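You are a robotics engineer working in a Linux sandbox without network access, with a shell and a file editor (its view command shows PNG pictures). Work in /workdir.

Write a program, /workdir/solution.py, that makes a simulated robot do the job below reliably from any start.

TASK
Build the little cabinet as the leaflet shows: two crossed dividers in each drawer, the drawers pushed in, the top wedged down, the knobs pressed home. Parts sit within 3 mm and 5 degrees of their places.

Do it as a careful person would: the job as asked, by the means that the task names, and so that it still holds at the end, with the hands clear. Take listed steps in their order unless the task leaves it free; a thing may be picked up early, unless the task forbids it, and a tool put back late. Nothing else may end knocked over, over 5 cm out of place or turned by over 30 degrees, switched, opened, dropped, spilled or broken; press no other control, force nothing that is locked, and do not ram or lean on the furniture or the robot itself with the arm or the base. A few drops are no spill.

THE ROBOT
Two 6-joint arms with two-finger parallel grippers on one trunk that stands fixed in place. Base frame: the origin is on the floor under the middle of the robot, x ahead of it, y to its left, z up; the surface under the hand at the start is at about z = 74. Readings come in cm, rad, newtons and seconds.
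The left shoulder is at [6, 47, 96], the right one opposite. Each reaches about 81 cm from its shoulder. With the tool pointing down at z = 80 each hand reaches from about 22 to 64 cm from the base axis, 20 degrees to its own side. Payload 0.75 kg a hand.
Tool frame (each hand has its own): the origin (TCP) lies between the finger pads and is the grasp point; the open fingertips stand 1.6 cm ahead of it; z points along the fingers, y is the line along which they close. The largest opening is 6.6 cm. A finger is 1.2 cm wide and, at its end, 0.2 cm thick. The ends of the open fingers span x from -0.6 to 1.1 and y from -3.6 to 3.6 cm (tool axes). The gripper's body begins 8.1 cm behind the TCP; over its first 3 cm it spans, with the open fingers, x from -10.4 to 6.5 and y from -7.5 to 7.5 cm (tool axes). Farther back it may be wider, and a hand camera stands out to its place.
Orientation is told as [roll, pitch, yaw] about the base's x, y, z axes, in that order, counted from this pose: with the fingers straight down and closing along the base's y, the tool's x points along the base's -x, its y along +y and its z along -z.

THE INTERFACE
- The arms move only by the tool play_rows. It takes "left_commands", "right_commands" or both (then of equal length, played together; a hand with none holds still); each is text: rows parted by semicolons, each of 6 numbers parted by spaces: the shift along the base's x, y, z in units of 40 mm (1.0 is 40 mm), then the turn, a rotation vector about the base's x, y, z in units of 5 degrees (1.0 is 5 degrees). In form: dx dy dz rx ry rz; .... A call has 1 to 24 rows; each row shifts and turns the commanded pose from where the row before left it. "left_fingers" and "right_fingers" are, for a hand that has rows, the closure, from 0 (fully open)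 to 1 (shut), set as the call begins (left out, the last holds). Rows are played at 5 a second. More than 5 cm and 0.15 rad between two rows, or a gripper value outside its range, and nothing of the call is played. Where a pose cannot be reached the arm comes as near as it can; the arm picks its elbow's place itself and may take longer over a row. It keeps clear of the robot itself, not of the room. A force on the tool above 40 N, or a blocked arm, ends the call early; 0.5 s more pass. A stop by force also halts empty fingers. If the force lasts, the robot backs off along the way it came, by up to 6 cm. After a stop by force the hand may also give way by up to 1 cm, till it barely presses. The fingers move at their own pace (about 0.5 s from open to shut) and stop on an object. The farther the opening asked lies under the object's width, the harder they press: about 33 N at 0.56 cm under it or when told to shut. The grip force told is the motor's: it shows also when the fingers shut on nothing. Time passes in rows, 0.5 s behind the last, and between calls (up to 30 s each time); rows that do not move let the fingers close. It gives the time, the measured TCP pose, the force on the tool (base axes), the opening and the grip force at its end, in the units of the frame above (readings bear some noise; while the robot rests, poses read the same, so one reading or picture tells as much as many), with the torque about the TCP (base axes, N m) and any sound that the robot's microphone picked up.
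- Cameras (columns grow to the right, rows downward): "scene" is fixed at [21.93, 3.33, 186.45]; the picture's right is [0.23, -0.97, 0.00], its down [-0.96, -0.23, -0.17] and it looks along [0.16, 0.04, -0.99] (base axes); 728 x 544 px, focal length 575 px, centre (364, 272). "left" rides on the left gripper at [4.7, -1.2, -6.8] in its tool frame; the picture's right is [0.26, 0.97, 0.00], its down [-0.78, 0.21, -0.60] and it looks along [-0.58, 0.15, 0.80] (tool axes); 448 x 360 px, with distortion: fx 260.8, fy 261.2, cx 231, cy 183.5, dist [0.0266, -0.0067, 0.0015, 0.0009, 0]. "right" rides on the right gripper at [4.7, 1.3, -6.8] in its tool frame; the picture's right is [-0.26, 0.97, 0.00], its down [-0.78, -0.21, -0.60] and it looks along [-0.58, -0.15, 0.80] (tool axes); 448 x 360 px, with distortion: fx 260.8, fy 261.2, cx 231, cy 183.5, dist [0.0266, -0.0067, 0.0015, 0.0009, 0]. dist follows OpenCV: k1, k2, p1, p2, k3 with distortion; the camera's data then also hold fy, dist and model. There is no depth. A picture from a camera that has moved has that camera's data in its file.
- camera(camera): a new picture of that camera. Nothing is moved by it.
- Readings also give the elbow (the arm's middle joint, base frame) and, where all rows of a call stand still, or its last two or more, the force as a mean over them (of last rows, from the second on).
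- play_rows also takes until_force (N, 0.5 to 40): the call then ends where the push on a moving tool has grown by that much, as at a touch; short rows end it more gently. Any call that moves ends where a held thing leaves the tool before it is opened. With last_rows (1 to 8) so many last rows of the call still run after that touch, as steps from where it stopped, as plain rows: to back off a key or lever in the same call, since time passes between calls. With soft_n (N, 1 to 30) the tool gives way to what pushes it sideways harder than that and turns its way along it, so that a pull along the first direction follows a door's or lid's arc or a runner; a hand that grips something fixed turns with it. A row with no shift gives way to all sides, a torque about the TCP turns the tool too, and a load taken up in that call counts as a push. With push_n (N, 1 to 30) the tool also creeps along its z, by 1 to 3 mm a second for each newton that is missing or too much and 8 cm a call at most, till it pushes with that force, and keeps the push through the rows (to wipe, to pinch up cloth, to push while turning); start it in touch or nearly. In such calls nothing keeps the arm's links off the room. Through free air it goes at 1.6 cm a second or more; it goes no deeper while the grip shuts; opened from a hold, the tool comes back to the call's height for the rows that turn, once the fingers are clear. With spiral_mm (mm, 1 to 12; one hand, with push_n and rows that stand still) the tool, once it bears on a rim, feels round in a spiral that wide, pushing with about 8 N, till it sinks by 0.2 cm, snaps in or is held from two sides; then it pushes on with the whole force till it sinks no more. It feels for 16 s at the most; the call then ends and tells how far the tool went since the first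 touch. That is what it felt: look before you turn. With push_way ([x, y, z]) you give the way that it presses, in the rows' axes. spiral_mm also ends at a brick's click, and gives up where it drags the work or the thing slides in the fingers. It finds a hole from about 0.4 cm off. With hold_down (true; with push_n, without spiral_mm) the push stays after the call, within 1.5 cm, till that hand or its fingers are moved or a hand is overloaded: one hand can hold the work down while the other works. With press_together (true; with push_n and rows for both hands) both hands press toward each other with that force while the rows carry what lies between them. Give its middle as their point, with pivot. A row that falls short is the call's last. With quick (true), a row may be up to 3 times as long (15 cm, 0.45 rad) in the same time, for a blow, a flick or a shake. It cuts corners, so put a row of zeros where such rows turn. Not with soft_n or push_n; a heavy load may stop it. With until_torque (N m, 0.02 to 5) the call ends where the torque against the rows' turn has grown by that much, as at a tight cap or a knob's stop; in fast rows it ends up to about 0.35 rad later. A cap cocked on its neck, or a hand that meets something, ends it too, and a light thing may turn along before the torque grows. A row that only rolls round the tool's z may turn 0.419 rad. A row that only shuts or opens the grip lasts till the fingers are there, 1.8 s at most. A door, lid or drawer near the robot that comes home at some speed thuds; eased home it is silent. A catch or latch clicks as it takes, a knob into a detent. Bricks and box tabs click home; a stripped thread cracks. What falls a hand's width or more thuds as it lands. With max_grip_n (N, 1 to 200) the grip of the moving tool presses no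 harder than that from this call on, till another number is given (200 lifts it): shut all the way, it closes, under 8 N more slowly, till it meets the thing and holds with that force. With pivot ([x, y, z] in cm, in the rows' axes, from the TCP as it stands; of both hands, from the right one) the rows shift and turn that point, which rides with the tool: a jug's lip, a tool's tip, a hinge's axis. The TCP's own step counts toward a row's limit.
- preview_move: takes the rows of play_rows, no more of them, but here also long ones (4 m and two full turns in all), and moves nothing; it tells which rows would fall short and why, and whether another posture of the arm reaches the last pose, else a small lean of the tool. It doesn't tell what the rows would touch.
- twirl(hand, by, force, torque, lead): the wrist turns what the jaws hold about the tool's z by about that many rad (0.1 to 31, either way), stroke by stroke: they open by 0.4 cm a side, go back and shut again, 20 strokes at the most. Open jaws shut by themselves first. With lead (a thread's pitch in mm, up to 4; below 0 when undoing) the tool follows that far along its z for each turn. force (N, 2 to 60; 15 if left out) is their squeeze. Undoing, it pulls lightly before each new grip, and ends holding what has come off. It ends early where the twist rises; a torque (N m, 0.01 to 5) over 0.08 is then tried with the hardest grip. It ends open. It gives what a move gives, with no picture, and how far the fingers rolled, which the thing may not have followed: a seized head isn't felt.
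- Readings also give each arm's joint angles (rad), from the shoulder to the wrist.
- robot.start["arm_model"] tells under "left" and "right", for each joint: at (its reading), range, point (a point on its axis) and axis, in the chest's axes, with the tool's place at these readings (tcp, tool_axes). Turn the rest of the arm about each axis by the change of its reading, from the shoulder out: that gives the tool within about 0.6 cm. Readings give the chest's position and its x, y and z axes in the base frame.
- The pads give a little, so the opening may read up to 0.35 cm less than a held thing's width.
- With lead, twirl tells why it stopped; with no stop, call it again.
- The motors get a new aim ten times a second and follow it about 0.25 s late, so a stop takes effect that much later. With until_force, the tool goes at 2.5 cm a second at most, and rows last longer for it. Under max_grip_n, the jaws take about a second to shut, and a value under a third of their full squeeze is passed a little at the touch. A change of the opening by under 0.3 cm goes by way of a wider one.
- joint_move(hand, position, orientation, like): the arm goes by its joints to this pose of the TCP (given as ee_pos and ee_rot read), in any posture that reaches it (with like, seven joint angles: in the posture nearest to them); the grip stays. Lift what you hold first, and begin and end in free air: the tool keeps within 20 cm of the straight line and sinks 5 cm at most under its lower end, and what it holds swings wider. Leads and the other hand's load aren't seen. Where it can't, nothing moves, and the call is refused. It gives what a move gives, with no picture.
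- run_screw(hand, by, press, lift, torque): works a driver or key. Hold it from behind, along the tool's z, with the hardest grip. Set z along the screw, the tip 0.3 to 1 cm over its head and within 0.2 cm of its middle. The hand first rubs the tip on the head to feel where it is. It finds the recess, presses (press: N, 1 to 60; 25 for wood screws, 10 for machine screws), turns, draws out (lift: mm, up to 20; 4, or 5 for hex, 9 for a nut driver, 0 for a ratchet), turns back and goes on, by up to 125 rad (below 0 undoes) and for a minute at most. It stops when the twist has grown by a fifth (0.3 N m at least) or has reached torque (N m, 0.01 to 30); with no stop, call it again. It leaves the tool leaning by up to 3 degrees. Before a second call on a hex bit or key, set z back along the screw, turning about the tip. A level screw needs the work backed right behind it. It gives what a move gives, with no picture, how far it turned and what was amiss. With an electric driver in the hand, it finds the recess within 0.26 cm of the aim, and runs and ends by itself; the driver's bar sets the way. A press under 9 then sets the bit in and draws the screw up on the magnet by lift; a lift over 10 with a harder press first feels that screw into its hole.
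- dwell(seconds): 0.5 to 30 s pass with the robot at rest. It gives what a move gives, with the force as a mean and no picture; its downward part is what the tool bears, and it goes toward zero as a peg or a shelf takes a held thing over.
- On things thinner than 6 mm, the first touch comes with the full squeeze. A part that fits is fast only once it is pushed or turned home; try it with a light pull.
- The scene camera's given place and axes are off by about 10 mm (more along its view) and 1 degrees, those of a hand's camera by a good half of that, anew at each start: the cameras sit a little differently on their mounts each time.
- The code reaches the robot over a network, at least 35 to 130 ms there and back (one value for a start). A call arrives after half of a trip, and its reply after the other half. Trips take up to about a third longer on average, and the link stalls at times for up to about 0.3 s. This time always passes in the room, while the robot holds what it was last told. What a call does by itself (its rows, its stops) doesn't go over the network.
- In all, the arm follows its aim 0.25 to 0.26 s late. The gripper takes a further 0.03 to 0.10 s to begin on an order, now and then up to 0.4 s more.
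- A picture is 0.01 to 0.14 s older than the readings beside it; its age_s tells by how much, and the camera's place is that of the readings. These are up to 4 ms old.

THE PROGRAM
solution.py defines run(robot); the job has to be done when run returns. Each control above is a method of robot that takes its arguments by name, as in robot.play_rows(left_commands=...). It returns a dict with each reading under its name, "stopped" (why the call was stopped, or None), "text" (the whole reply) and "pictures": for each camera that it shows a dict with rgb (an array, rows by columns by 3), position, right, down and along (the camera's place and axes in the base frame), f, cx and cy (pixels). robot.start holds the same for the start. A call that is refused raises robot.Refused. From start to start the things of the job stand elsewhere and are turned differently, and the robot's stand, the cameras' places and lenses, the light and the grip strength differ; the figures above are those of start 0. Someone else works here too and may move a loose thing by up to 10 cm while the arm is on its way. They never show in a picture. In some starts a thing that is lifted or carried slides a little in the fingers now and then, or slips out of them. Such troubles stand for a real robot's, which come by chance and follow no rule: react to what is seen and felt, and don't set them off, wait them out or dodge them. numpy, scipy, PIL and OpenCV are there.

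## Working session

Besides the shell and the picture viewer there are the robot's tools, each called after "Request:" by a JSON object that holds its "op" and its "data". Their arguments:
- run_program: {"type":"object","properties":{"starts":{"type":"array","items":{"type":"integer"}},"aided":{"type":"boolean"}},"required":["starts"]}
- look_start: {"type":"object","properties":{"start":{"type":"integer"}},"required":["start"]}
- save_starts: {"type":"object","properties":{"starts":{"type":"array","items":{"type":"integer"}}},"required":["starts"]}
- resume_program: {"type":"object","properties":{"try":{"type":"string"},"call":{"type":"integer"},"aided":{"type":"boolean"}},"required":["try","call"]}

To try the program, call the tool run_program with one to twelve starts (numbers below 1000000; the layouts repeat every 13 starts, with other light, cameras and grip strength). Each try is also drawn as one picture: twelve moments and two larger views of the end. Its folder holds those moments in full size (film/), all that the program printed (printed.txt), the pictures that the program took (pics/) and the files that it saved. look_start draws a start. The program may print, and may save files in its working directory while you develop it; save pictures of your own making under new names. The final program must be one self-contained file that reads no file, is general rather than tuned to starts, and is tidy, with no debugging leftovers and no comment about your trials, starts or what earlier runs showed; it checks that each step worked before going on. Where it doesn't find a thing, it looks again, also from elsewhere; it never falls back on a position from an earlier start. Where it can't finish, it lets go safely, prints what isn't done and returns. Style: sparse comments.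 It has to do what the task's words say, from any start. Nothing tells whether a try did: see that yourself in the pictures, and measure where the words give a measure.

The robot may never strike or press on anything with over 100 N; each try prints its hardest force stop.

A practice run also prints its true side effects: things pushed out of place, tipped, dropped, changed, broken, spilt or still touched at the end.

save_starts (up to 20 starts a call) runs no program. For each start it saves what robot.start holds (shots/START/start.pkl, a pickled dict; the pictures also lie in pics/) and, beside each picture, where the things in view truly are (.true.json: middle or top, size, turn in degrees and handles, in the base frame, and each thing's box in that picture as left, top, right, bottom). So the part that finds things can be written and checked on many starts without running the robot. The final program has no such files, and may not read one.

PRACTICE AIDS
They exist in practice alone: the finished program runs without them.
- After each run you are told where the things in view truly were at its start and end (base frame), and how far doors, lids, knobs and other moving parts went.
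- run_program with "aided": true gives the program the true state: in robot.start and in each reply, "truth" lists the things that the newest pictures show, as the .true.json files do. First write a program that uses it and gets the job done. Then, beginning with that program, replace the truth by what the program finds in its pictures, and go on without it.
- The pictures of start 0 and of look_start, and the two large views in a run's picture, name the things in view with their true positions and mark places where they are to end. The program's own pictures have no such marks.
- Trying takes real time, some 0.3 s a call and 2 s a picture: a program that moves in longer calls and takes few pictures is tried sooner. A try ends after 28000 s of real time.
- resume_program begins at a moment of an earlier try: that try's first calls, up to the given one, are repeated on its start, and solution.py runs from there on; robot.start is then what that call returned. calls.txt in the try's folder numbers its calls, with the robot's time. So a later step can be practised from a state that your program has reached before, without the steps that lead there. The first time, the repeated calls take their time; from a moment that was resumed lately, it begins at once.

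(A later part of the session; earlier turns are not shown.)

```bash
cd /workdir && cat src/c_shape.py src/d_parts.py
```

```text
def box_corners(xs, ys, zs):
    return np.array(list(itertools.product(xs, ys, zs)), float)


class Shape:
    """A rigid part: the edges that a camera can see, and the convex pieces that it fills."""

    def __init__(self, solids=(), cuts=(), lines=(), pieces=()):
        self.edges, self.pieces = list(lines), [np.array(p, float) for p in pieces]
        if len(solids):
            self._carve(np.array(solids, float).reshape(-1, 3, 2), np.array(cuts, float).reshape(-1, 3, 2))
        self.ends = np.array([e[:2] for e in self.edges], float).reshape(-1, 2, 3)
        self.normals = np.array([e[2:4] for e in self.edges], float).reshape(-1, 2, 3)
        self.convex = np.array([e[4] for e in self.edges], bool)
        self.smooth = np.array([len(e) > 5 for e in self.edges], bool)
        faces = [np.unique(np.round(ConvexHull(p).equations, 5), axis=0) for p in self.pieces]
        most = max(len(f) for f in faces)
        self.faces = np.array([np.resize(f, (most, 4)) for f in faces])
        self.corners = np.concatenate(self.pieces)
        self.low, self.high = self.corners.min(0), self.corners.max(0)
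        self.middle, self.radius = (self.low + self.high) / 2, norm(self.high - self.low) / 2

    def _carve(self, solids, cuts):
        solids, cuts = np.sort(solids, 2), np.sort(cuts, 2)
        planes = [np.unique(np.round(np.concatenate([solids, cuts])[:, a], 6)) for a in range(3)]
        mid = np.stack(np.meshgrid(*[(p[1:] + p[:-1]) / 2 for p in planes], indexing="ij"), -1)
        full = np.zeros(mid.shape[:3], bool)
        for boxes, state in ((solids, True), (cuts, False)):
            for box in boxes:
                full[np.all((mid > box[:, 0]) & (mid < box[:, 1]), -1)] = state
        for a, b, c in ((0, 1, 2), (1, 2, 0), (2, 0, 1)):
            grid = np.pad(full.transpose(a, b, c), ((0, 0), (1, 1), (1, 1)))
            for j, k in itertools.product(range(len(planes[b])), range(len(planes[c]))):
                around = [tuple(cells.ravel()) for cells in grid[:, j:j + 2, k:k + 2]]
                first = 0
                for cells, run in itertools.groupby(around):
                    last = first + len(list(run))
                    if sum(cells) in (1, 3):
                        convex = sum(cells) == 1
                        odd = cells.index(convex)
                        ends = np.zeros((2, 3))
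                        ends[:, a], ends[:, b], ends[:, c] = planes[a][[first, last]], planes[b][j], planes[c][k]
                        out = 1 if convex else -1
                        self.edges.append((*ends, np.eye(3)[b] * out * (1 - 2 * (odd // 2)),
                                           np.eye(3)[c] * out * (1 - 2 * (odd % 2)), convex))
                    first = last
        left = full.copy()
        while left.any():
            low = np.argwhere(left)[0]
            high = low + 1
            for a in range(3):
                while high[a] < full.shape[a]:
                    high[a] += 1
                    if not full[tuple(map(slice, low, high))].all():
                        high[a] -= 1
                        break
            left[tuple(map(slice, low, high))] = False
            self.pieces.append(box_corners(*[(planes[a][low[a]], planes[a][high[a]]) for a in range(3)]))

    def samples(self, eye, step):
        """Points and directions along the edges that face the eye, about `step` rad apart as seen from it."""
        facing = np.einsum("eij,ej->ei", self.normals, eye - self.ends[:, 0]) > 0
        shown = np.where(self.convex, facing.any(1), facing.all(1)) & ~(self.smooth & facing.all(1))
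        a, b = self.ends[shown, 0], self.ends[shown, 1]
        ra, rb = np.linalg.norm(a - eye, axis=1), np.linalg.norm(b - eye, axis=1)
        angle = np.arccos(np.clip(np.sum((a - eye) * (b - eye), 1) / (ra * rb), -1, 1))
        total = np.floor(np.cumsum(angle / step) + 0.5).astype(int)
        count = np.diff(total, prepend=0)
        which = np.repeat(np.arange(len(a)), count)
        share = (np.arange(len(which)) - (total - count)[which] + 0.5) / count[which]
        share = share * ra[which] / (share * ra[which] + (1 - share) * rb[which])
        way = (b - a)[which]
        outline = (facing[shown, 0] != facing[shown, 1])[which]
        return a[which] + way * share[:, None], way / np.linalg.norm(way, axis=1, keepdims=True), outline

    def hides(self, eye, points, margin=-0.006):
        """Which points lie behind or within the shape, grown by the margin."""
        ray = points - eye
        length = np.linalg.norm(ray, axis=1)
        ahead = np.clip(ray @ (self.middle - eye) / length, 0, length)
        near = np.linalg.norm(eye + ray * (ahead / length)[:, None] - self.middle, axis=1) < self.radius + 1
        hidden = np.zeros(len(points), bool)
        if near.any():
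            outside = (self.faces[..., :3] @ eye + self.faces[..., 3] - margin)[..., None]
            rate = self.faces[..., :3] @ ray[near].T
            cross = -outside / np.where(np.abs(rate) < 1e-9, 1e-9, rate)
            enter = np.where(rate <= -1e-9, cross, -np.inf).max(1)
            leave = np.where(rate > -1e-9, cross, np.inf).min(1)
            hidden[near] = np.any((enter < leave) & (leave > 0) & (enter < 1 - 0.04 / length[near]), 0)
        return hidden

    def distance(self, points):
        """A lower bound of each point's distance; negative within."""
        return (self.faces[..., :3] @ points.T + self.faces[..., 3:]).max(1).min(0)

    def skin(self, step):
        """Points spread over the surface."""
        points = []
        for piece in self.pieces:
            for a, b, c in piece[ConvexHull(piece).simplices]:
                n = max(1, math.ceil(max(norm(a - b), norm(b - c), norm(a - c)) / step))
                points += [(a * i + b * j + c * (n - i - j)) / n for i in range(n + 1) for j in range(n + 1 - i)]
        points = np.array(points)
        points = points[np.unique(np.round(points / (0.7 * step)), axis=0, return_index=True)[1]]
        return np.concatenate([self.corners, points[self.distance(points) > -0.01]])
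# The kit. Every part's axes are those of the finished cabinet: x from front to back, y to the left, z up.

TABLE = 74.0
FOOT_HEIGHT, SIDE_Y, SIDE_HEIGHT, TENON_DEPTH, TENON_TOP = 2.2, 7.2, 13.0, 1.5, 16.6
RUNNER_TOPS = (0.0, 4.4, 8.8)
GROOVE_X = 4.7
TOP_THICKNESS = 1.2
DRAWER_HALF, DRAWER_HEIGHT, DRAWER_FLOOR, CROSSING_X = 4.85, 3.6, 0.55, 0.35


def mirrored(xs, ys, zs):
    return [(xs, ys, zs), (xs, (-ys[1], -ys[0]), zs)]


def ring(middle, u, v, radius, count=24):
    turn = np.arange(count + 1) * 2 * math.pi / count
    return middle + radius * (np.outer(np.cos(turn), u) + np.outer(np.sin(turn), v))


def side_shape(sign):
    """The left (+1) or right (-1) side, about the middle of the shoulder that stands on the foot."""
    def inward(a, b):
        return -sign * a, -sign * b
    board = (-0.6, 0.6)
    return Shape([((-5.6, 5.6), board, (0, SIDE_HEIGHT)), ((-3, 3), board, (-TENON_DEPTH, 0)),
                  ((-2, 2), board, (0, TENON_TOP))]
                 + [((-5.4, 4.2), inward(0.6, 1.3), (z - 0.6, z)) for z in RUNNER_TOPS[1:]],
                 [((4.32, 5.06), inward(0.1, 1), (-1, 14)), ((-0.67, 0.67), (-1, 1), (14.1, 15.38))])


def drawer_shape():
    hole = ring(vec(-DRAWER_HALF, 0, 1.8), EY, EZ, 0.4, 12)
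    inside = (DRAWER_FLOOR, 4)
    return Shape([((-DRAWER_HALF, DRAWER_HALF), (-6.5, 6.5), (0, DRAWER_HEIGHT))],
                 [((-3.25, 3.95), (-5.6, 5.6), inside), ((-0.02, 0.72), (-5.9, 5.9), inside),
                  ((-3.55, 4.25), (-0.37, 0.37), inside)],
                 lines=[(a, b, -EX, -EX, True) for a, b in zip(hole, hole[1:])])


def finger_shape(sign):
    """One finger, about the place of its tip when the jaws are shut."""
    def at(x, y, z):
        return vec(x, sign * (y + 0.102 * (1.47 - z) + 0.016 * (x - 0.3)), z)
    inner = vec(0, -sign, -0.05)
    lines = [(at(-0.144, 0, 1.47), at(0.837, 0, 1.47), inner, inner, True),
             (at(-0.144, 0, 1.47), at(-2.253, 0, -4.5), inner, inner, True),
             (at(0.216, 0, -0.312), at(-1.1, 0, -4), inner, inner, True),
             (at(0.216, 0, -0.312), at(0.921, 0, -4), inner, inner, True),
             (at(0.834, 0.178, 1.47), at(1.54, 1.3, -2), EX, EX, True)]
    tip = [at(x, y, 1.47) for x in (-0.144, 0.837) for y in (0, 0.178)]
    waist = [at(x, y, -2.4) for x in (-1.51, 1.62) for y in (0, 1.42)]
    root = [at(x, y, -6) for x in (-2.8, 3.1) for y in (0, 3.1)]
    return Shape(lines=lines, pieces=[tip + waist, waist + root])


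FOOT = Shape([((-6.1, 6.1), (-9.8, 9.8), (-FOOT_HEIGHT, 0))], mirrored((-3.07, 3.07), (6.53, 7.87), (-1.7, 1)))
SIDES = {sign: side_shape(sign) for sign in (1, -1)}
BACK = Shape([((-0.3, 0.3), (-7, 7), (0, 12.9))])
TOP = Shape([((-6.1, 6.1), (-9.8, 9.8), (0, TOP_THICKNESS)), ((-0.8, 0.8), (-3.6, 3.6), (0, 4))],
            mirrored((-2.09, 2.09), (6.52, 7.88), (-1, 2)) + [((-1, 1), (-2.4, 2.4), (TOP_THICKNESS, 2.8))])
DRAWER = drawer_shape()
LONG_DIVIDER = Shape([((-0.3, 0.3), (-5.83, 5.83), (0, 3))], [((-1, 1), (-0.37, 0.37), (1.45, 4))])
SHORT_DIVIDER = Shape([((-0.3, 0.3), (-3.83, 3.83), (0, 3))], [((-1, 1), (-0.37, 0.37), (-1, 1.55))])
PANEL_RACK = Shape([((-8, 8), (-8, 8), (0, 2.2))])
DIVIDER_RACK = Shape([((-13, 13), (-6.75, 6.75), (0, 1.6))])
FINGERS = {sign: finger_shape(sign) for sign in (1, -1)}
PALM = Shape(pieces=[box_corners((-3.2, 3.2), (-7.5, 7.5), (-11.5, -6)), box_corners((-3, 3), (-3.5, 3.5), (-21, -11)),
                     box_corners((-10.4, -3), (-2.6, 2.6), (-14, -8.1)), box_corners((3, 6.5), (-3, 3), (-12, -8.1))])
```

```bash
cd /workdir && cat src/e_vision.py dev.py build.py sheet.py
```

```text
DIRECTIONS = 12


def spread(shift, turn):
    """Covariance of a pose from the deviations of its shift and turn, in its own axes."""
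    return np.diag(np.concatenate([np.broadcast_to(shift, 3), np.broadcast_to(turn, 3)]) ** 2 + 1e-12)


def on_table(shift, turn):
    return spread((shift, shift, 0), (0, 0, turn))


class Frame:
    """A pose that rides on its parent, with the shape that stands there, if any."""

    def __init__(self, local, parent=None, shape=None, name=""):
        self.local, self.parent, self.shape, self.name = local, parent, shape, name

    @property
    def T(self):
        return self.local if self.parent is None else self.parent.T @ self.local

    @property
    def place(self):
        return self.T[:3, 3]

    def put(self, T, parent=None):
        self.local, self.parent = T if parent is None else inv(parent.T) @ T, parent

    def rides_on(self, other):
        return self is other or (self.parent is not None and self.parent.rides_on(other))

    def nudge(self, twist):
        self.local = self.local @ pose(twist[:3], rot(twist[3:]))

    def twist_to(self, local):
        step = inv(self.local) @ local
        return np.concatenate([step[:3, 3], rotvec(step[:3, :3])])


def given_pose(picture):
    u, _, v = np.linalg.svd(np.array([picture["right"], picture["down"], picture["along"]], float).T)
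    return pose(picture["position"], u @ v)


class View:
    """A picture, the frame of its camera, and the robot's own parts that stand in the way."""

    def __init__(self, picture, frame, blockers=()):
        self.frame, self.blockers = frame, list(blockers)
        self.rgb = np.asarray(picture["rgb"])
        self.focal = vec(picture["f"], picture.get("fy") or picture["f"])
        self.centre = vec(picture["cx"], picture["cy"])
        self.dist = np.zeros(5) if picture.get("dist") is None else np.array(picture["dist"], float)
        self.size = vec(*self.rgb.shape[1::-1])
        self.image = cv2.GaussianBlur(self.rgb.astype(np.float32), (0, 0), 0.7)
        self.image *= 110 / max(50.0, float(np.percentile(self.image, 65)))
        self._maps = {}

    def lens(self, points):
        depth = np.maximum(points[..., 2], 0.1)
        x, y = points[..., 0] / depth, points[..., 1] / depth
        k1, k2, p1, p2, k3 = self.dist
        r2 = np.minimum(x * x + y * y, 2.0)
        gain = 1 + r2 * (k1 + r2 * (k2 + r2 * k3))
        return np.stack([x * gain + 2 * p1 * x * y + p2 * (r2 + 2 * x * x),
                         y * gain + p1 * (r2 + 2 * y * y) + 2 * p2 * x * y], -1) * self.focal + self.centre

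    def project(self, points):
        return self.lens(apply(inv(self.frame.T), points))

    def rays(self, pixels):
        K = np.array([[self.focal[0], 0, self.centre[0]], [0, self.focal[1], self.centre[1]], [0, 0, 1]])
        plain = cv2.undistortPoints(np.asarray(pixels, float).reshape(-1, 1, 2), K, self.dist).reshape(-1, 2)
        return np.column_stack([plain, np.ones(len(plain))]) @ self.frame.T[:3, :3].T

    def on_level(self, pixels, z):
        eye, rays = self.frame.place, self.rays(pixels)
        return eye + rays * ((z - eye[2]) / np.minimum(rays[:, 2], -1e-3))[:, None]

    def sees(self, points, things, margin=0.12):
        T = self.frame.T
        local = apply(inv(T), points)
        pixels = self.lens(local)
        seen = (local[:, 2] > 1) & np.all((pixels > 3) & (pixels < self.size - 4), 1)
        for group, grow in ((self.blockers, margin), (things, -0.006)):
            for thing in group:
                if seen.any():
                    back = inv(thing.T)
                    seen[seen] = ~thing.shape.hides(apply(back, T[:3, 3]), apply(back, points[seen]), grow)
        return seen

    def edge_maps(self, blur):
        """For each direction, how near each pixel lies to an edge that runs that way."""
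        if blur not in self._maps:
            gx, gy = (cv2.Sobel(self.image, cv2.CV_32F, *order) / 8 for order in ((1, 0), (0, 1)))
            xx, xy, yy = (cv2.GaussianBlur((a * b).sum(2), (0, 0), 0.8) for a, b in ((gx, gx), (gx, gy), (gy, gy)))
            maps = []
            for k in range(DIRECTIONS):
                c, s = math.cos(k * math.pi / DIRECTIONS), math.sin(k * math.pi / DIRECTIONS)
                across = np.maximum(xx * s * s - 2 * xy * s * c + yy * c * c, 0)
                edge = np.maximum(np.sqrt(across) - 1.5 * np.sqrt(np.maximum(xx + yy - across, 0)), 0) ** 2
                edge = cv2.dilate(edge / (edge + 36), np.ones((2 * blur - 1,) * 2, np.uint8))
                maps.append(cv2.GaussianBlur(edge, (0, 0), 0.6 * blur))
            self._maps[blur] = np.array(maps)
        return self._maps[blur]

    def crossings(self, pixels, along, reach, keep=3):
        """Offsets and strengths of the strongest picture edges across each sample."""
        across = along[:, ::-1] * (-1, 1)
        steps = np.arange(-reach - 1, reach + 1.01, 0.5)
        profile = 0
        for k in (-1.5, 0, 1.5):
            grid = (pixels[:, None] + across[:, None] * steps[:, None] + along[:, None] * k).astype(np.float32)
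            profile = profile + cv2.remap(self.image, grid[..., 0], grid[..., 1], cv2.INTER_LINEAR,
                                          borderMode=cv2.BORDER_REPLICATE) / 3
        slope = np.linalg.norm(profile[:, 2:] - profile[:, :-2], axis=2)
        before, here, after = slope[:, :-2], slope[:, 1:-1], slope[:, 2:]
        peaks = np.where((here >= after) & (here > before), here, 0)
        offsets = steps[2:-2] + 0.25 * (before - after) / np.minimum(before - 2 * here + after, -1e-6)
        best = np.argsort(-peaks, 1)[:, :keep]
        strength = np.take_along_axis(peaks, best, 1)
        return np.where(strength > 0, np.take_along_axis(offsets, best, 1), 99), strength


class Outline:
    """Samples of the things' edges in one view, and how they move with the free frames."""

    def __init__(self, view, shown, things, free=(), step=5.0):
        self.view, self.shown = view, list(shown)
        T = view.frame.T
        points, ways, owner = [np.zeros((0, 3))], [np.zeros((0, 3))], [np.zeros(0, int)]
        for k, thing in enumerate(self.shown):
            M = thing.T
            p, w, _ = thing.shape.samples(apply(inv(M), T[:3, 3]), step / view.focal[0])
            points.append(apply(M, p)), ways.append(w @ M[:3, :3].T), owner.append(np.full(len(p), k))
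        points, ways, owner = np.concatenate(points), np.concatenate(ways), np.concatenate(owner)
        seen = view.sees(points, things)
        points, ways, self.owner = points[seen], ways[seen], owner[seen]
        self.points, self.pixels = points, view.project(points)
        slopes = np.stack([view.project(points + 0.001 * axis) - self.pixels for axis in np.eye(3)], -1) / 0.001
        along = np.einsum("nij,nj->ni", slopes, ways)
        self.along = along / np.maximum(np.linalg.norm(along, axis=1, keepdims=True), 1e-9)
        self.motion = np.zeros((len(points), 2, 6 * len(free)))
        for k, frame in enumerate(free):
            sense = np.array([t.rides_on(frame) for t in self.shown], float)[self.owner] - view.frame.rides_on(frame)
            M = frame.T
            turning = np.cross(M[:3, :3].T, (points - M[:3, 3])[:, None]).transpose(0, 2, 1)
            self.motion[:, :, 6 * k:6 * k + 6] = sense[:, None, None] * np.concatenate(
                [slopes @ M[:3, :3], slopes @ turning], 2)
        self.across = np.einsum("ni,nij->nj", self.along[:, ::-1] * (-1, 1), self.motion)

    def merit(self, twists, blur):
        """Summed edge evidence for each of many twists."""
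        maps = self.view.edge_maps(blur)
        way = np.round(np.arctan2(self.along[:, 1], self.along[:, 0]) * DIRECTIONS / math.pi).astype(int) % DIRECTIONS
        u = (twists @ self.motion[:, 0].T + self.pixels[:, 0] + 0.5).astype(int).clip(0, maps.shape[2] - 1)
        v = (twists @ self.motion[:, 1].T + self.pixels[:, 1] + 0.5).astype(int).clip(0, maps.shape[1] - 1)
        return maps[way, v, u].sum(1)


class Fit:
    """Moves the free frames (a dict of their prior covariances) till the shown things' edges match the views."""

    def __init__(self, views, shown, things, free, step=5.0):
        self.views, self.shown, self.things, self.step = views, list(shown), list(things), step
        self.free = list(free)
        self.origin = [frame.local for frame in self.free]
        self.prior = np.zeros((6 * len(free),) * 2)
        for k, frame in enumerate(self.free):
            self.prior[6 * k:6 * k + 6, 6 * k:6 * k + 6] = free[frame]
        self.weight = np.linalg.inv(self.prior)
        self.covariance, self.support, self.score = self.prior, {}, 0.0

    def outlines(self, step):
        found = [Outline(view, self.shown, self.things, self.free, step) for view in self.views]
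        return [o for o in found if len(o.pixels)]

    def pull(self):
        return np.concatenate([frame.twist_to(local) for frame, local in zip(self.free, self.origin)])

    def state(self):
        return [frame.local for frame in self.free]

    def restore(self, state=None):
        for frame, local in zip(self.free, state or self.origin):
            frame.local = local

    def step_by(self, twist):
        for k, frame in enumerate(self.free):
            frame.nudge(twist[6 * k:6 * k + 6])

    def refine(self, reaches=(5, 3, 2)):
        for reach in reaches:
            outlines = self.outlines(self.step)
            if not outlines:
                self.support, self.score = {}, 0.0
                return self
            found = [o.view.crossings(o.pixels, o.along, reach) for o in outlines]
            offsets, strength = (np.concatenate(part) for part in zip(*found))
            trust = np.clip((strength - 1.5) / 9, 0, 1) * (0.3 + 0.7 * strength / (strength[:, :1] + 1e-6))
            J = np.concatenate([o.across for o in outlines])
            pull, twist, rows = self.pull(), np.zeros(J.shape[1]), np.arange(len(J))
            for scale in np.geomspace(0.7 * reach, max(0.5, 0.2 * reach), 6):
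                weights = trust / (1 + ((offsets - (J @ twist)[:, None]) / scale) ** 2) ** 2
                pick = weights.argmax(1)
                w = weights[rows, pick]
                H = J.T @ (J * w[:, None]) + self.weight
                twist = np.linalg.solve(H, J.T @ (w * offsets[rows, pick]) + self.weight @ pull)
            self.step_by(twist)
        self.covariance = np.linalg.inv(H)
        hit = (np.clip((strength - 1.5) / 5, 0, 1) * np.exp(-0.5 * ((offsets - (J @ twist)[:, None]) / 0.7) ** 2)).max(1)
        owner = np.concatenate([o.owner for o in outlines])
        self.support = {t: (float(hit[owner == k].mean()), int(np.sum(owner == k)))
                        for k, t in enumerate(self.shown) if np.any(owner == k)}
        pull = self.pull()
        self.score = float(np.sum(hit - 0.25) - 0.5 * pull @ self.weight @ pull)
        return self

    def guesses(self, count, tries):
        """Twists, drawn from the prior and bred, under which many edges match."""
        outlines = self.outlines(1.7 * self.step)
        if not outlines:
            return []
        J = np.concatenate([o.across for o in outlines])
        root = np.linalg.cholesky(self.prior)
        seen = J @ root
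        doubt = math.sqrt(np.mean(np.sum(seen ** 2, 1)))
        gains, axes = np.linalg.eigh(seen.T @ seen / len(J))
        gains = np.sqrt(np.maximum(gains, 1e-12))
        rng = np.random.default_rng(0)
        flock = rng.normal(size=(tries, len(root))) * (gains > 0.3) * 1.3
        for blur in [b for b in (6, 4) if b < doubt] + [2, 1]:
            for _ in range(2):
                merit = sum(o.merit(flock @ (root @ axes).T, blur) for o in outlines) - 0.3 * np.sum(flock ** 2, 1)
                leaders, order = [], np.argsort(-merit)
                while len(order) and len(leaders) < 24:
                    leaders.append(flock[order[0]])
                    order = order[np.linalg.norm((flock[order] - leaders[-1]) * gains, axis=1) > blur + 0.5]
                noise = np.minimum(0.5 * blur / gains, 0.5) * (gains > 0.3)
                flock = np.concatenate([leaders, np.repeat(leaders, 40, 0) + rng.normal(
                    size=(40 * len(leaders), len(root))) * noise])
        return [root @ axes @ leader for leader in leaders[:count]]

    def search(self, count=3, tries=2500):
        start, results = self.state(), []
        for twist in [np.zeros(len(self.prior))] + self.guesses(count, tries):
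            self.restore(start)
            self.step_by(twist)
            self.refine((4, 2))
            results.append((self.score, self.state()))
        self.restore(max(results, key=lambda result: result[0])[1])
        return self.refine((3, 2))

    def match(self, thing, least=8):
        """Share of the thing's visible edges that were found."""
        share, count = self.support.get(thing, (0.0, 0))
        return share if count >= least else 0.0
import pickle,json,glob,sys,os,time
import numpy as np
np.set_printoptions(precision=3,suppress=True,linewidth=170)
for _f in sorted(glob.glob('/workdir/src/*.py')):
    exec(compile(open(_f).read(),_f,'exec'))
def loadpic(f):
    f=f.replace('.png','')
    p=json.load(open(f+'.json'));p['rgb']=cv2.imread(f+'.png')[:,:,::-1].copy();return p
def start(s): return pickle.load(open(f'/workdir/shots/{s}/start.pkl','rb'))
def truth(s):
    seen={}
    for c in ['scene','left','right']:
        for t in json.load(open(f'/workdir/shots/{s}/pics/000_{c}.true.json'))['things']: seen[(t['name'],tuple(t['centre']))]=t
    return [seen[k] for k in sorted(seen)]
def draw(v,shown,things=None,sc=1.4,step=4,col=(255,0,0)):
    im=cv2.resize(np.ascontiguousarray(v.rgb[:,:,::-1]),None,fx=sc,fy=sc,interpolation=cv2.INTER_CUBIC)
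    o=Outline(v,shown,shown if things is None else things,(),step)
    for p in (o.pixels+0.5)*sc-0.5: cv2.circle(im,(int(p[0]*16),int(p[1]*16)),10,col,-1,cv2.LINE_AA,4)
    return im[::-1,::-1].copy() if v.size[0]<500 else im
def grid(ims,cols,out='/workdir/v/a.png'):
    ims=list(ims)
    while len(ims)%cols: ims.append(ims[0]*0)
    cv2.imwrite(out,np.vstack([np.hstack(ims[i:i+cols]) for i in range(0,len(ims),cols)]))
def label(im,t):
    cv2.putText(im,str(t),(5,18),0,0.5,(0,255,255),1);return im
def true_world(s):
    W=[];tr=truth(s)
    for t in tr:
        x,y,z=t['centre'];a=(t['yaw']+90)*DEG;n=t['name']
        if n=='cabinet foot': W.append(Frame(flat(x,y,76.2,a),None,FOOT,'foot'))
        if n=='cabinet top': W.append(Frame(flat(x,y,74,a),None,TOP,'top'))
        if n=='drawer box': W.append(Frame(flat(x,y,74,a),None,DRAWER,'drawer'))
        if n=='cabinet back':
            R=Frame(flat(x,y+6.2,74),None,PANEL_RACK,'rack');W.append(R)
            W+=[Frame(pose((0,6,2.2)),R,SIDES[1],'sideL'),Frame(pose((0,-1,2.2)),R,SIDES[-1],'sideR'),Frame(pose((0,-6.0,0.55),rot(EX*0.037)@rot(EZ*-math.pi/2)),R,BACK,'back')]
    x,y,z=[t for t in tr if t['name']=='long divider'][0]['centre']
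    R=Frame(flat(x+11.22,y,74),None,DIVIDER_RACK,'drack');W.append(R)
    W+=[Frame(pose((-11.22+4.5*i,0,0.6)),R,(LONG_DIVIDER,SHORT_DIVIDER)[i%2],'div') for i in range(6)]
    return W
def scatter(x,y,title='',w=300,h=220,c=None,yl=None,line=False):
    im=np.full((h,w,3),255,np.uint8);x=np.array(x,float);y=np.array(y,float)
    x0,x1=x.min(),x.max()+1e-9;y0,y1=yl or (y.min(),y.max()+1e-9)
    P=np.c_[10+(x-x0)/(x1-x0)*(w-20),h-20-(y-y0)/(y1-y0)*(h-40)].astype(int)
    col=np.zeros((len(x),3)) if c is None else cv2.applyColorMap((255*(np.array(c,float)-np.min(c))/(np.ptp(np.array(c,float))+1e-9)).astype(np.uint8)[:,None],cv2.COLORMAP_JET)[:,0]
    for p,k in zip(P,col): cv2.circle(im,tuple(map(int,p)),2,tuple(map(int,k)),-1)
    if line: cv2.polylines(im,[P.astype(np.int32)],False,(0,0,0))
    cv2.putText(im,f'{title} y[{y0:.3g},{y1:.3g}]',(3,12),0,0.4,(0,0,200),1);cv2.putText(im,f'x[{x0:.3g},{x1:.3g}]',(3,h-4),0,0.4,(0,0,200),1)
    cv2.rectangle(im,(0,0),(w-1,h-1),(150,150,150));return im
import sys
files=sys.argv[1:]
out='\n\n'.join(open(f if f.endswith('.py') else f'/workdir/src/{f}.py').read().strip('\n')+'\n' for f in files)
open('/workdir/solution.py','w').write(out)
compile(out,'solution.py','exec')
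print(len(out.splitlines()),'lines')
import cv2,numpy as np,sys,glob,os
def sheet(files,out='v/a.png',cols=3,sc=1.4,flip=True):
    ims=[]
    for f in files:
        im=cv2.imread(f) if isinstance(f,str) else f
        if isinstance(f,str) and flip and 'scene' not in f and 'film' not in f: im=im[::-1,::-1]
        im=cv2.resize(im,(int(448*sc),int(360*sc)),interpolation=cv2.INTER_CUBIC)
        if isinstance(f,str): cv2.putText(im,os.path.basename(f)[:-4],(5,20),0,0.6,(0,255,255),1)
        ims.append(im)
    while len(ims)%cols: ims.append(ims[0]*0)
    cv2.imwrite(out,np.vstack([np.hstack(ims[i:i+cols]) for i in range(0,len(ims),cols)]))
if __name__=='__main__':
    sheet(sys.argv[4:],sys.argv[1],int(sys.argv[2]),float(sys.argv[3]))
```

```bash
cd /workdir && cat k1.py k2.py x1.py x2.py; ls start0 start0/pics pics runs; cat start0/pics/000_scene.true.json 2>/dev/null | head -100
```

```text
exec(open('dev.py').read())
MOUNT={'left':pose((4.745,-1.233,-6.853),rot([-0.5436,-0.4188,1.264])),'right':pose((4.745,1.233,-6.853),rot([-0.4481,-0.5825,1.7588]))}
def toolT(r,h): return pose(r[h+'_ee_pos'],from_rpy(r[h+'_ee_rot']))
def fingers(tool,gap): return [Frame(pose((0,sg*gap/2,0)),tool,FINGERS[sg]) for sg in (1,-1)]
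for s in (4,2,10):
  log,scene=pickle.load(open(f'runs/006_start{s}/log.pkl','rb'))
  W=true_world(s);views=[];data=[];ims=[]
  for h in ('left','right'):
    L=[l for l in log if l[0]==h]
    cam=Frame(MOUNT[h].copy());F=fingers(None,6.6)
    t=time.time()
    f=Fit([View(l[2],cam) for l in L[:4]],F,[],{cam:spread(0.6,0.007)}).search()
    print(s,h,'mount',*between(MOUNT[h],cam.local),[f.match(x) for x in F],time.time()-t)
    last=np.zeros(6)
    for h,r,p,cmd in L:
        T0=toolT(r,h);q=inverse(h,T0,0);J=jacobian(h,q)
        tool=Frame(T0.copy());c=Frame(cam.local,tool);v=View(p,c,fingers(tool,6.6))
        Jl=np.kron(np.eye(2),T0[:3,:3].T)@J
        tool.nudge(Jl@last)
        t=time.time()
        first=not np.any(last)
        f=Fit([v],W,W,{tool:Jl@np.diag([.04]*6 if first else [.015]*6)**2@Jl.T+spread(0.4,0.01)}).search(count=6 if first else 3,tries=10000 if first else 2500)
        n=sum(x[1] for x in f.support.values());m=sum(x[0]*x[1] for x in f.support.values())/max(n,1)
        if m>0.55: last=np.linalg.solve(J.T@np.diag([1,1,1,900,900,900])@J+np.eye(6)*30,J.T@np.diag([1,1,1,900,900,900])@np.r_[between(T0,tool.T)])
        if s==4: print(np.r_[between(T0,tool.T)],last,n,round(m,2),round(time.time()-t,2))
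        if m>0.55: views.append(v);data.append((h,r,cmd,tool,cam.local))
        else: ims.append(draw(v,W,sc=1))
  free={d[3]:spread(1,0.05) for d in data}
  for w in W:
    free[w]=on_table(0.04,0.006) if w.parent is None else spread(0.05,0.02)
  f=Fit(views,W,W,free,step=8).refine((3,2,2))
  print(len(data),[(w.name,np.round(f.match(w),2)) for w in W])
  pickle.dump([(h,r,cmd,tool.T,m,f.covariance[6*i:6*i+6,6*i:6*i+6]) for i,(h,r,cmd,tool,m) in enumerate(data)],open(f'v/kin{s}.pkl','wb'))
  if ims: grid(ims[:8],4,f'v/bad{s}.png')
exec(open('dev.py').read())
def toolT(r,h): return pose(r[h+'_ee_pos'],from_rpy(r[h+'_ee_rot']))
def grav(h,q):
    T,P,A=forward(h,q)
    ms=[(0.8,0.5*(P[1]+P[2])+0.15*(P[2]-P[1]),1),(0.73,0.5*(P[2]+P[3]),2),(0.95,apply(T,[-0.8,0,-11]),5)]
    return np.array([sum(m*9.81*np.cross(c-P[j],-EZ)@A[j]/100 for m,c,k in ms if k>=j) for j in range(6)])
ims=[];ims2=[]
for s in (4,2,10):
  D=pickle.load(open(f'v/kin{s}.pkl','rb'))
  for h in ('left','right'):
    Q=[];DQ=[];G=[];E=[]
    for hh,r,cmd,T,m,C in D:
        if hh!=h: continue
        q=inverse(h,toolT(r,h),0);qt=inverse(h,T,-0.0)
        if qt is None: continue
        Q.append(q);DQ.append(qt-q);G.append(grav(h,q));E.append(q-inverse(h,cmd))
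    Q,DQ,G,E=map(np.array,(Q,DQ,G,E));S=np.sign(np.diff(Q,axis=0,prepend=Q[:1]))
    print(s,h,DQ.mean(0),DQ.std(0))
    for j in range(6):
        ims.append(scatter(G[:,j] if j else Q[:,0],DQ[:,j]*1000,f'{s}{h[0]} {j}',c=S[:,j],h=170))
        ims2.append(scatter(G[:,j] if j else Q[:,0],E[:,j]*1000,f'{s}{h[0]} {j}',c=S[:,j],h=170))
grid(ims,6);grid(ims2,6,'v/b.png')
import pickle
CAM={'left':np.array([4.7,-1.2,-6.8]),'right':np.array([4.7,1.3,-6.8])}
def run(robot):
    np.set_printoptions(precision=3,suppress=True,linewidth=170)
    log=[]
    def jm(h,T):
        try:
            r=robot.joint_move(hand=h,position=[float(x) for x in T[:3,3]],orientation=[float(x) for x in to_rpy(T[:3,:3])])
            return r
        except robot.Refused as e:
            print('refused',h,T[:3,3],e)
    def snap(name,h,r,cmd=None):
        c=robot.camera(camera=h)['pictures'][h]
        log.append((name,h,dict(r),c,cmd))
    jm('left',pose((30,55,105),tool_axes(0)))
    T=pose((38,-8,88),tool_axes(0.6,0.3))
    r=jm('right',T);snap('step','right',r,T)
    for ax in range(3):
        for sg,n in ((1,6),(-1,12),(1,6)):
            for i in range(n):
                d=np.eye(3)[ax]*0.1*sg;T=moved(T,d)
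                r=robot.play_rows(right_commands=' '.join(map(str,[*(d/4),0,0,0])))
                print(ax,T[:3,3],r['right_ee_pos'],r['right_ee_rot'],r['right_ft_force'],r['right_joint angles'])
                if i%2: snap('step','right',r,T)
                else: log.append(('nopic','right',dict(r),None,T))
    for h in ('left','right'):
        jm(h,pose((45,35 if h=='left' else -35,108),tool_axes(0,1.2)))
    for f in (0,0.25,0.5,0.75,0.9,1.0,0):
        r=robot.play_rows(left_commands='0 0 0 0 0 0',right_commands='0 0 0 0 0 0',left_fingers=f,right_fingers=f)
        print(f,r['left_finger_gap'],r['right_finger_gap'],r['left_gripper_force'],r['time'])
        snap('finger','left',r);snap('finger','right',r)
    pickle.dump(log,open('log.pkl','wb'))
import pickle
def run(robot):
    np.set_printoptions(precision=3,suppress=True,linewidth=170)
    log=[];rng=np.random.default_rng(1)
    cmd={}
    def jm(h,T):
        r=robot.joint_move(hand=h,position=[float(x) for x in T[:3,3]],orientation=[float(x) for x in to_rpy(T[:3,:3])])
        cmd[h]=T;return r
    def goq(h,q1):
        q0=inverse(h,cmd[h]);T1=forward(h,q1)[0]
        n=int(max(np.abs(q1-q0).sum()/0.12,norm(T1[:3,3]-cmd[h][:3,3])/2))+2
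        rows=[]
        for k in range(1,n+1):
            T=forward(h,q0+(q1-q0)*k/n)[0];s,t=between(cmd[h],T);cmd[h]=T
            rows.append(' '.join('%.5f'%x for x in [*(s/4),*(t/DEG/5)]))
        for k in range(0,n,24): r=robot.play_rows(**{h+'_commands':';'.join(rows[k:k+24])})
        if r['stopped']: print(r['stopped'])
        return r
    def ok(h,q0,q1):
        for s in np.linspace(0,1,20):
            T=forward(h,q0+(q1-q0)*s)[0]
            P=apply(T,np.vstack([PALM.corners,[[0,0,1.6]]]))
            if np.any(P[:,2]<np.where((P[:,0]>36)&(P[:,1]<8)&(P[:,1]>-32),96,81)) or P[:,0].max()>64 or P[:,0].min()<15: return False
        return True
    jm('left',pose((30,55,105),tool_axes(0)));jm('right',pose((30,-50,105),tool_axes(0)))
    print(robot.preview_move(left_commands='1 0 0 0 0 0')['text'])
    scene=robot.camera(camera='scene')['pictures']['scene']
    for h,sg in (('left',1),('right',-1)):
        n=0;home=inverse(h,cmd[h])
        for tr in range(5000):
            tgt=vec(rng.uniform(30,52),rng.uniform(0,42) if sg>0 else rng.uniform(-20,15),77)
            R=tool_axes(-sg*rng.uniform(-0.3,1.7),rng.uniform(-0.2,1.0),rng.choice([0,0,1])*rng.uniform(-3,3))
            T=pose(tgt-R@(vec(4.7,0,-6.8)+unit(vec(-0.35,0,0.9))*rng.uniform(17,32)),R)
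            q=inverse(h,T,1.0)
            if q is None or q[4]<0.25 or abs(q[3])>1.9 or not ok(h,inverse(h,cmd[h]),q): continue
            r=goq(h,q)
            log.append((h,dict(r),robot.camera(camera=h)['pictures'][h],cmd[h]))
            n+=1
            if n>=30 and ok(h,q,home): break
        goq(h,home)
    pickle.dump((log,scene),open('log.pkl','wb'))
pics:

runs:
002_start1
003_start0
004_start4
005_start4
006_start10
006_start2
006_start4

start0:
pics

start0/pics:
000_left.json
000_left.png
000_right.json
000_right.png
000_scene.json
000_scene.png
```

View /workdir/start0/pics/000_scene.png

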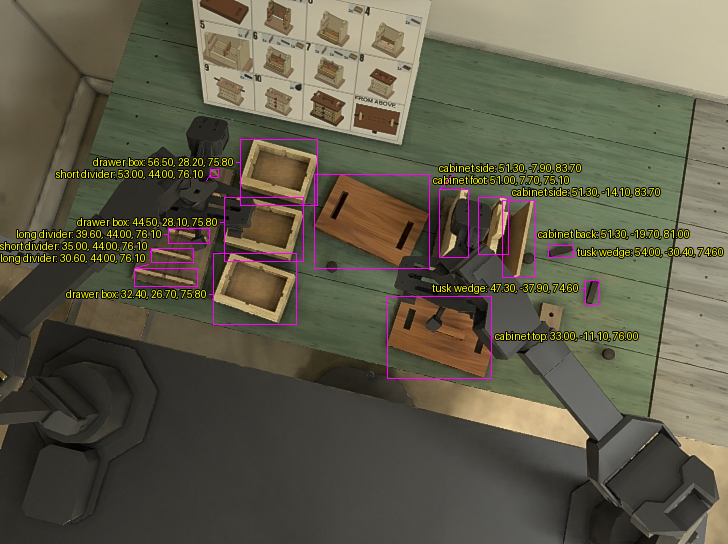

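```bash
cd /workdir && ls runs/002_start1/pics runs/003_start0/pics runs/004_start4/pics | head -150; ls v; cat runs/004_start4/printed.txt | head -50; cat shots/0/pics/000_scene.true.json
```

```text
runs/002_start1/pics:
000_left.json
000_left.png
000_right.json
000_right.png
000_scene.json
000_scene.png

runs/003_start0/pics:
000_left.json
000_left.png
000_right.json
000_right.png
000_scene.json
000_scene.png
004_right.json
004_right.png
006_left.json
006_left.png
009_left.json
009_left.png
011_left.json
011_left.png
013_left.json
013_left.png
015_left.json
015_left.png
017_left.json
017_left.png
020_left.json
020_left.png
022_scene.json
022_scene.png

runs/004_start4/pics:
000_left.json
000_left.png
000_right.json
000_right.png
000_scene.json
000_scene.png
007_right.json
007_right.png
010_right.json
010_right.png
013_right.json
013_right.png
016_right.json
016_right.png
018_right.json
018_right.png
020_right.json
020_right.png
026_right.json
026_right.png
028_right.json
028_right.png
031_right.json
031_right.png
039_scene.json
039_scene.png
041_left.json
041_left.png
043_left.json
043_left.png
046_left.json
046_left.png
048_left.json
048_left.png
050_left.json
050_left.png
053_left.json
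053_left.png
055_left.json
055_left.png
059_left.json
059_left.png
T.pkl
a.png
all0.png
all1.png
all2.png
all3.png
b.png
c.png
finger.pkl
kin10.pkl
kin2.pkl
kin4.pkl
left.png
right.png
left [ 30  55 105] [0 0 0] -> [30.12, 54.88, 104.52] [-0.007, 0.021, -0.001] 1.8 None
refused right [38.7836113   8.31080363 89.73627566] [0. 0. 0.] it found no way there; nothing moved
refused right [40.18603927  5.06011987 89.73627566] [0.         0.         1.04719755] it found no way there; nothing moved
refused right [43.70242797  4.64931624 89.73627566] [0.        0.        2.0943951] it found no way there; nothing moved
refused right [45.96390773 14.64876596 82.67447152] [0.         0.         1.09955743] it found no way there; nothing moved
right [39.4  1.6 82.7] [0.  0.  1.1] -> [38.92, 1.25, 81.58] [0.004, 0.028, 1.098] 3.6 None
right [39.2  1.  82.7] [ 0.    0.   -0.47] -> [38.67, 0.61, 80.25] [-0.044, 0.005, -0.461] 5.6 None
right [ 35 -10 105] [0 0 0] -> [34.96, -9.6, 103.43] [-0.026, 0.019, 0.002] 7.1 None
right [ 30.6 -14.6  89.5] [0. 0. 0.] -> [30.63, -14.95, 88.39] [-0.026, 0.019, 0.004] 8.7 None
right [ 33.7 -18.5  89.5] [0.   0.   1.57] -> [33.44, -18.52, 88.46] [0.021, 0.021, 1.569] 10.8 None
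right [ 34.3 -21.6  82.5] [0.   0.   1.57] -> [34.13, -21.58, 82.27] [0.009, 0.009, 1.571] 11.9 None
right [ 31.3 -17.5  84.5] [-0.   -0.44  0.7 ] -> [31.21, -17.92, 83.58] [-0.007, -0.41, 0.696] 13.6 None
right [ 35 -15 105] [0 0 0] -> [34.69, -15.05, 104.15] [-0.019, 0.012, 0.01] 15.9 None
refused right [ 50.45453782 -11.90025158 102.26717767] [0. 0. 0.] it found no way there; nothing moved
refused right [ 51.20025158 -12.84546218 102.26717767] [0.         0.         1.57079633] it found no way there; nothing moved
right [ 51.5 -17.4  96.5] [ 0.   -0.61  1.57] -> [51.31, -17.42, 95.93] [0.017, -0.599, 1.562] 18.4 None
right [ 49.3 -16.7  96.5] [-0.   -0.61  0.87] -> [49.23, -16.95, 94.78] [0.01, -0.574, 0.873] 19.9 None
right [ 40.  -12.4  97.5] [ 0.   -0.61  0.17] -> [40.09, -12.64, 96.05] [-0.028, -0.587, 0.19] 21.9 None
refused right [ 55.38686275 -14.21130678  96.47447152] [0. 0. 0.] it found no way there; nothing moved
right [ 40 -30 105] [0 0 0] -> [39.89, -29.98, 103.55] [-0.019, 0.031, -0.004] 23.6 None
refused right [57.94025468  3.45813797 79.17811844] [0.         0.         0.12217305] it found no way there; nothing moved
refused right [57.14186203  4.74025468 79.17811844] [0.         0.         1.69296937] it found no way there; nothing moved
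refused right [56.43197913  2.46675051 80.9539867 ] [ 1.11022302e-16 -2.61799388e-01  1.04719755e+00] it found no way there; nothing moved
refused right [45, -10, 108] [0, 0, 0] it found no way there; nothing moved
right [ 35 -45 105] [0 0 0] -> [35.05, -44.87, 104.46] [0.0, 0.018, -0.002] 25.0 None
left [30.  29.1 86.5] [0. 0. 0.] -> [30.11, 29.29, 86.43] [0.003, 0.007, -0.006] 26.9 None
left [31.7 30.8 86.5] [ 0.    0.   -1.57] -> [31.14, 30.91, 86.06] [-0.014, 0.01, -1.566] 28.9 None
left [30.9 27.7 86.5] [0.   0.   1.05] -> [30.52, 28.14, 86.07] [0.016, -0.002, 1.046] 31.8 None
left [24.8 29.8 81.1] [ 0.   -0.52  0.  ] -> [24.78, 30.0, 80.82] [0.012, -0.517, -0.002] 34.0 None
left [33.3 44.  85.9] [0. 0. 0.] -> [32.63, 43.96, 85.19] [0.007, 0.028, -0.003] 36.4 None
left [27.5 44.2 82.3] [ 0.   -0.44  0.  ] -> [27.42, 44.41, 82.11] [0.009, -0.426, 0.004] 38.1 None
left [35.2 44.5 83.1] [ 0.    0.   -1.57] -> [34.61, 44.49, 82.74] [-0.013, 0.005, -1.571] 40.7 None
left [ 45  15 105] [0 0 0] -> [45.02, 15.22, 104.06] [0.012, 0.017, -0.001] 43.3 None
left [47.3  1.9 95.4] [ 0.   -0.7  -1.22] -> [47.42, 2.21, 93.04] [-0.031, -0.654, -1.197] 45.2 None
refused left [50.16766958 -7.52993811 97.47207127] [ 0.         -0.52359878 -1.22173048] it found no way there; nothing moved
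left [ 35  35 105] [0 0 0] -> [35.13, 34.79, 104.36] [0.007, 0.015, -0.007] 47.0 None
{"time_s": 0.0, "things": [{"name": "cabinet foot", "centre": [51.0, 7.7, 75.1], "size": [19.6, 12.2, 2.2], "yaw": 78.0, "tilt": 0, "foot_top_z": [74.0, 76.2], "box": [314, 174, 429, 268]}, {"name": "cabinet side", "centre": [51.3, -7.9, 83.7], "size": [1.9, 11.2, 18.1], "yaw": -90.0, "tilt": 0, "foot_top_z": [74.7, 92.8], "box": [439, 189, 468, 257]}, {"name": "cabinet side", "centre": [51.3, -14.1, 83.7], "size": [1.9, 11.2, 18.1], "yaw": -90.0, "tilt": 0, "foot_top_z": [74.7, 92.8], "box": [478, 197, 508, 254]}, {"name": "cabinet back", "centre": [51.3, -19.7, 81.0], "size": [14.0, 0.6, 12.9], "yaw": 0.0, "tilt": 2, "foot_top_z": [74.5, 87.4], "box": [502, 200, 534, 277]}, {"name": "cabinet top", "centre": [33.0, -11.1, 76.0], "size": [19.6, 12.2, 4.0], "yaw": -95.0, "tilt": 0, "foot_top_z": [74.0, 78.0], "box": [387, 296, 491, 378]}, {"name": "tusk wedge", "centre": [54.0, -30.4, 74.6], "size": [4.6, 1.2, 1.3], "yaw": -61.0, "tilt": 0, "foot_top_z": [74.0, 75.3], "box": [548, 245, 573, 257]}, {"name": "tusk wedge", "centre": [47.3, -37.9, 74.6], "size": [4.6, 1.2, 1.3], "yaw": -6.0, "tilt": 0, "foot_top_z": [74.0, 75.3], "box": [585, 280, 599, 304]}, {"name": "drawer box", "centre": [32.4, 26.7, 75.8], "size": [13.0, 3.6, 9.7], "yaw": -96.0, "tilt": 90, "foot_top_z": [74.0, 77.6], "box": [213, 253, 296, 324]}, {"name": "long divider", "centre": [30.6, 44.0, 76.1], "size": [11.7, 0.6, 3.0], "yaw": -90.0, "tilt": 0, "foot_top_z": [74.6, 77.6], "box": [134, 268, 197, 286]}, {"name": "short divider", "centre": [35.0, 44.0, 76.1], "size": [7.7, 0.6, 3.0], "yaw": -90.0, "tilt": 0, "foot_top_z": [74.6, 77.6], "box": [151, 248, 193, 262]}, {"name": "drawer box", "centre": [44.5, 28.1, 75.8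], "size": [13.0, 3.6, 9.7], "yaw": -91.0, "tilt": 90, "foot_top_z": [74.0, 77.6], "box": [224, 197, 303, 261]}, {"name": "long divider", "centre": [39.6, 44.0, 76.1], "size": [11.7, 0.6, 3.0], "yaw": -90.0, "tilt": 0, "foot_top_z": [74.6, 77.6], "box": [168, 228, 209, 243]}, {"name": "short divider", "centre": [44.0, 44.0, 76.1], "size": [7.7, 0.6, 3.0], "yaw": -90.0, "tilt": 0, "foot_top_z": [74.6, 77.6]}, {"name": "drawer box", "centre": [56.5, 28.2, 75.8], "size": [13.0, 3.6, 9.7], "yaw": -92.0, "tilt": 90, "foot_top_z": [74.0, 77.6], "box": [240, 139, 317, 205]}, {"name": "long divider", "centre": [48.6, 44.0, 76.1], "size": [11.7, 0.6, 3.0], "yaw": -90.0, "tilt": 0, "foot_top_z": [74.6, 77.6]}, {"name": "short divider", "centre": [53.0, 44.0, 76.1], "size": [7.7, 0.6, 3.0], "yaw": -90.0, "tilt": 0, "foot_top_z": [74.6, 77.6], "box": [210, 169, 218, 177]}]}
```

```bash
cd /workdir && python sheet.py v/a.png 3 1.4 runs/003_start0/pics/0{04_right,06_left,09_left,11_left,13_left,15_left,17_left,20_left}.png && python sheet.py v/b.png 3 1.4 runs/004_start4/pics/0{07,10,13,16,18,20,26,28,31}_right.png
```

```text
(no output)
```

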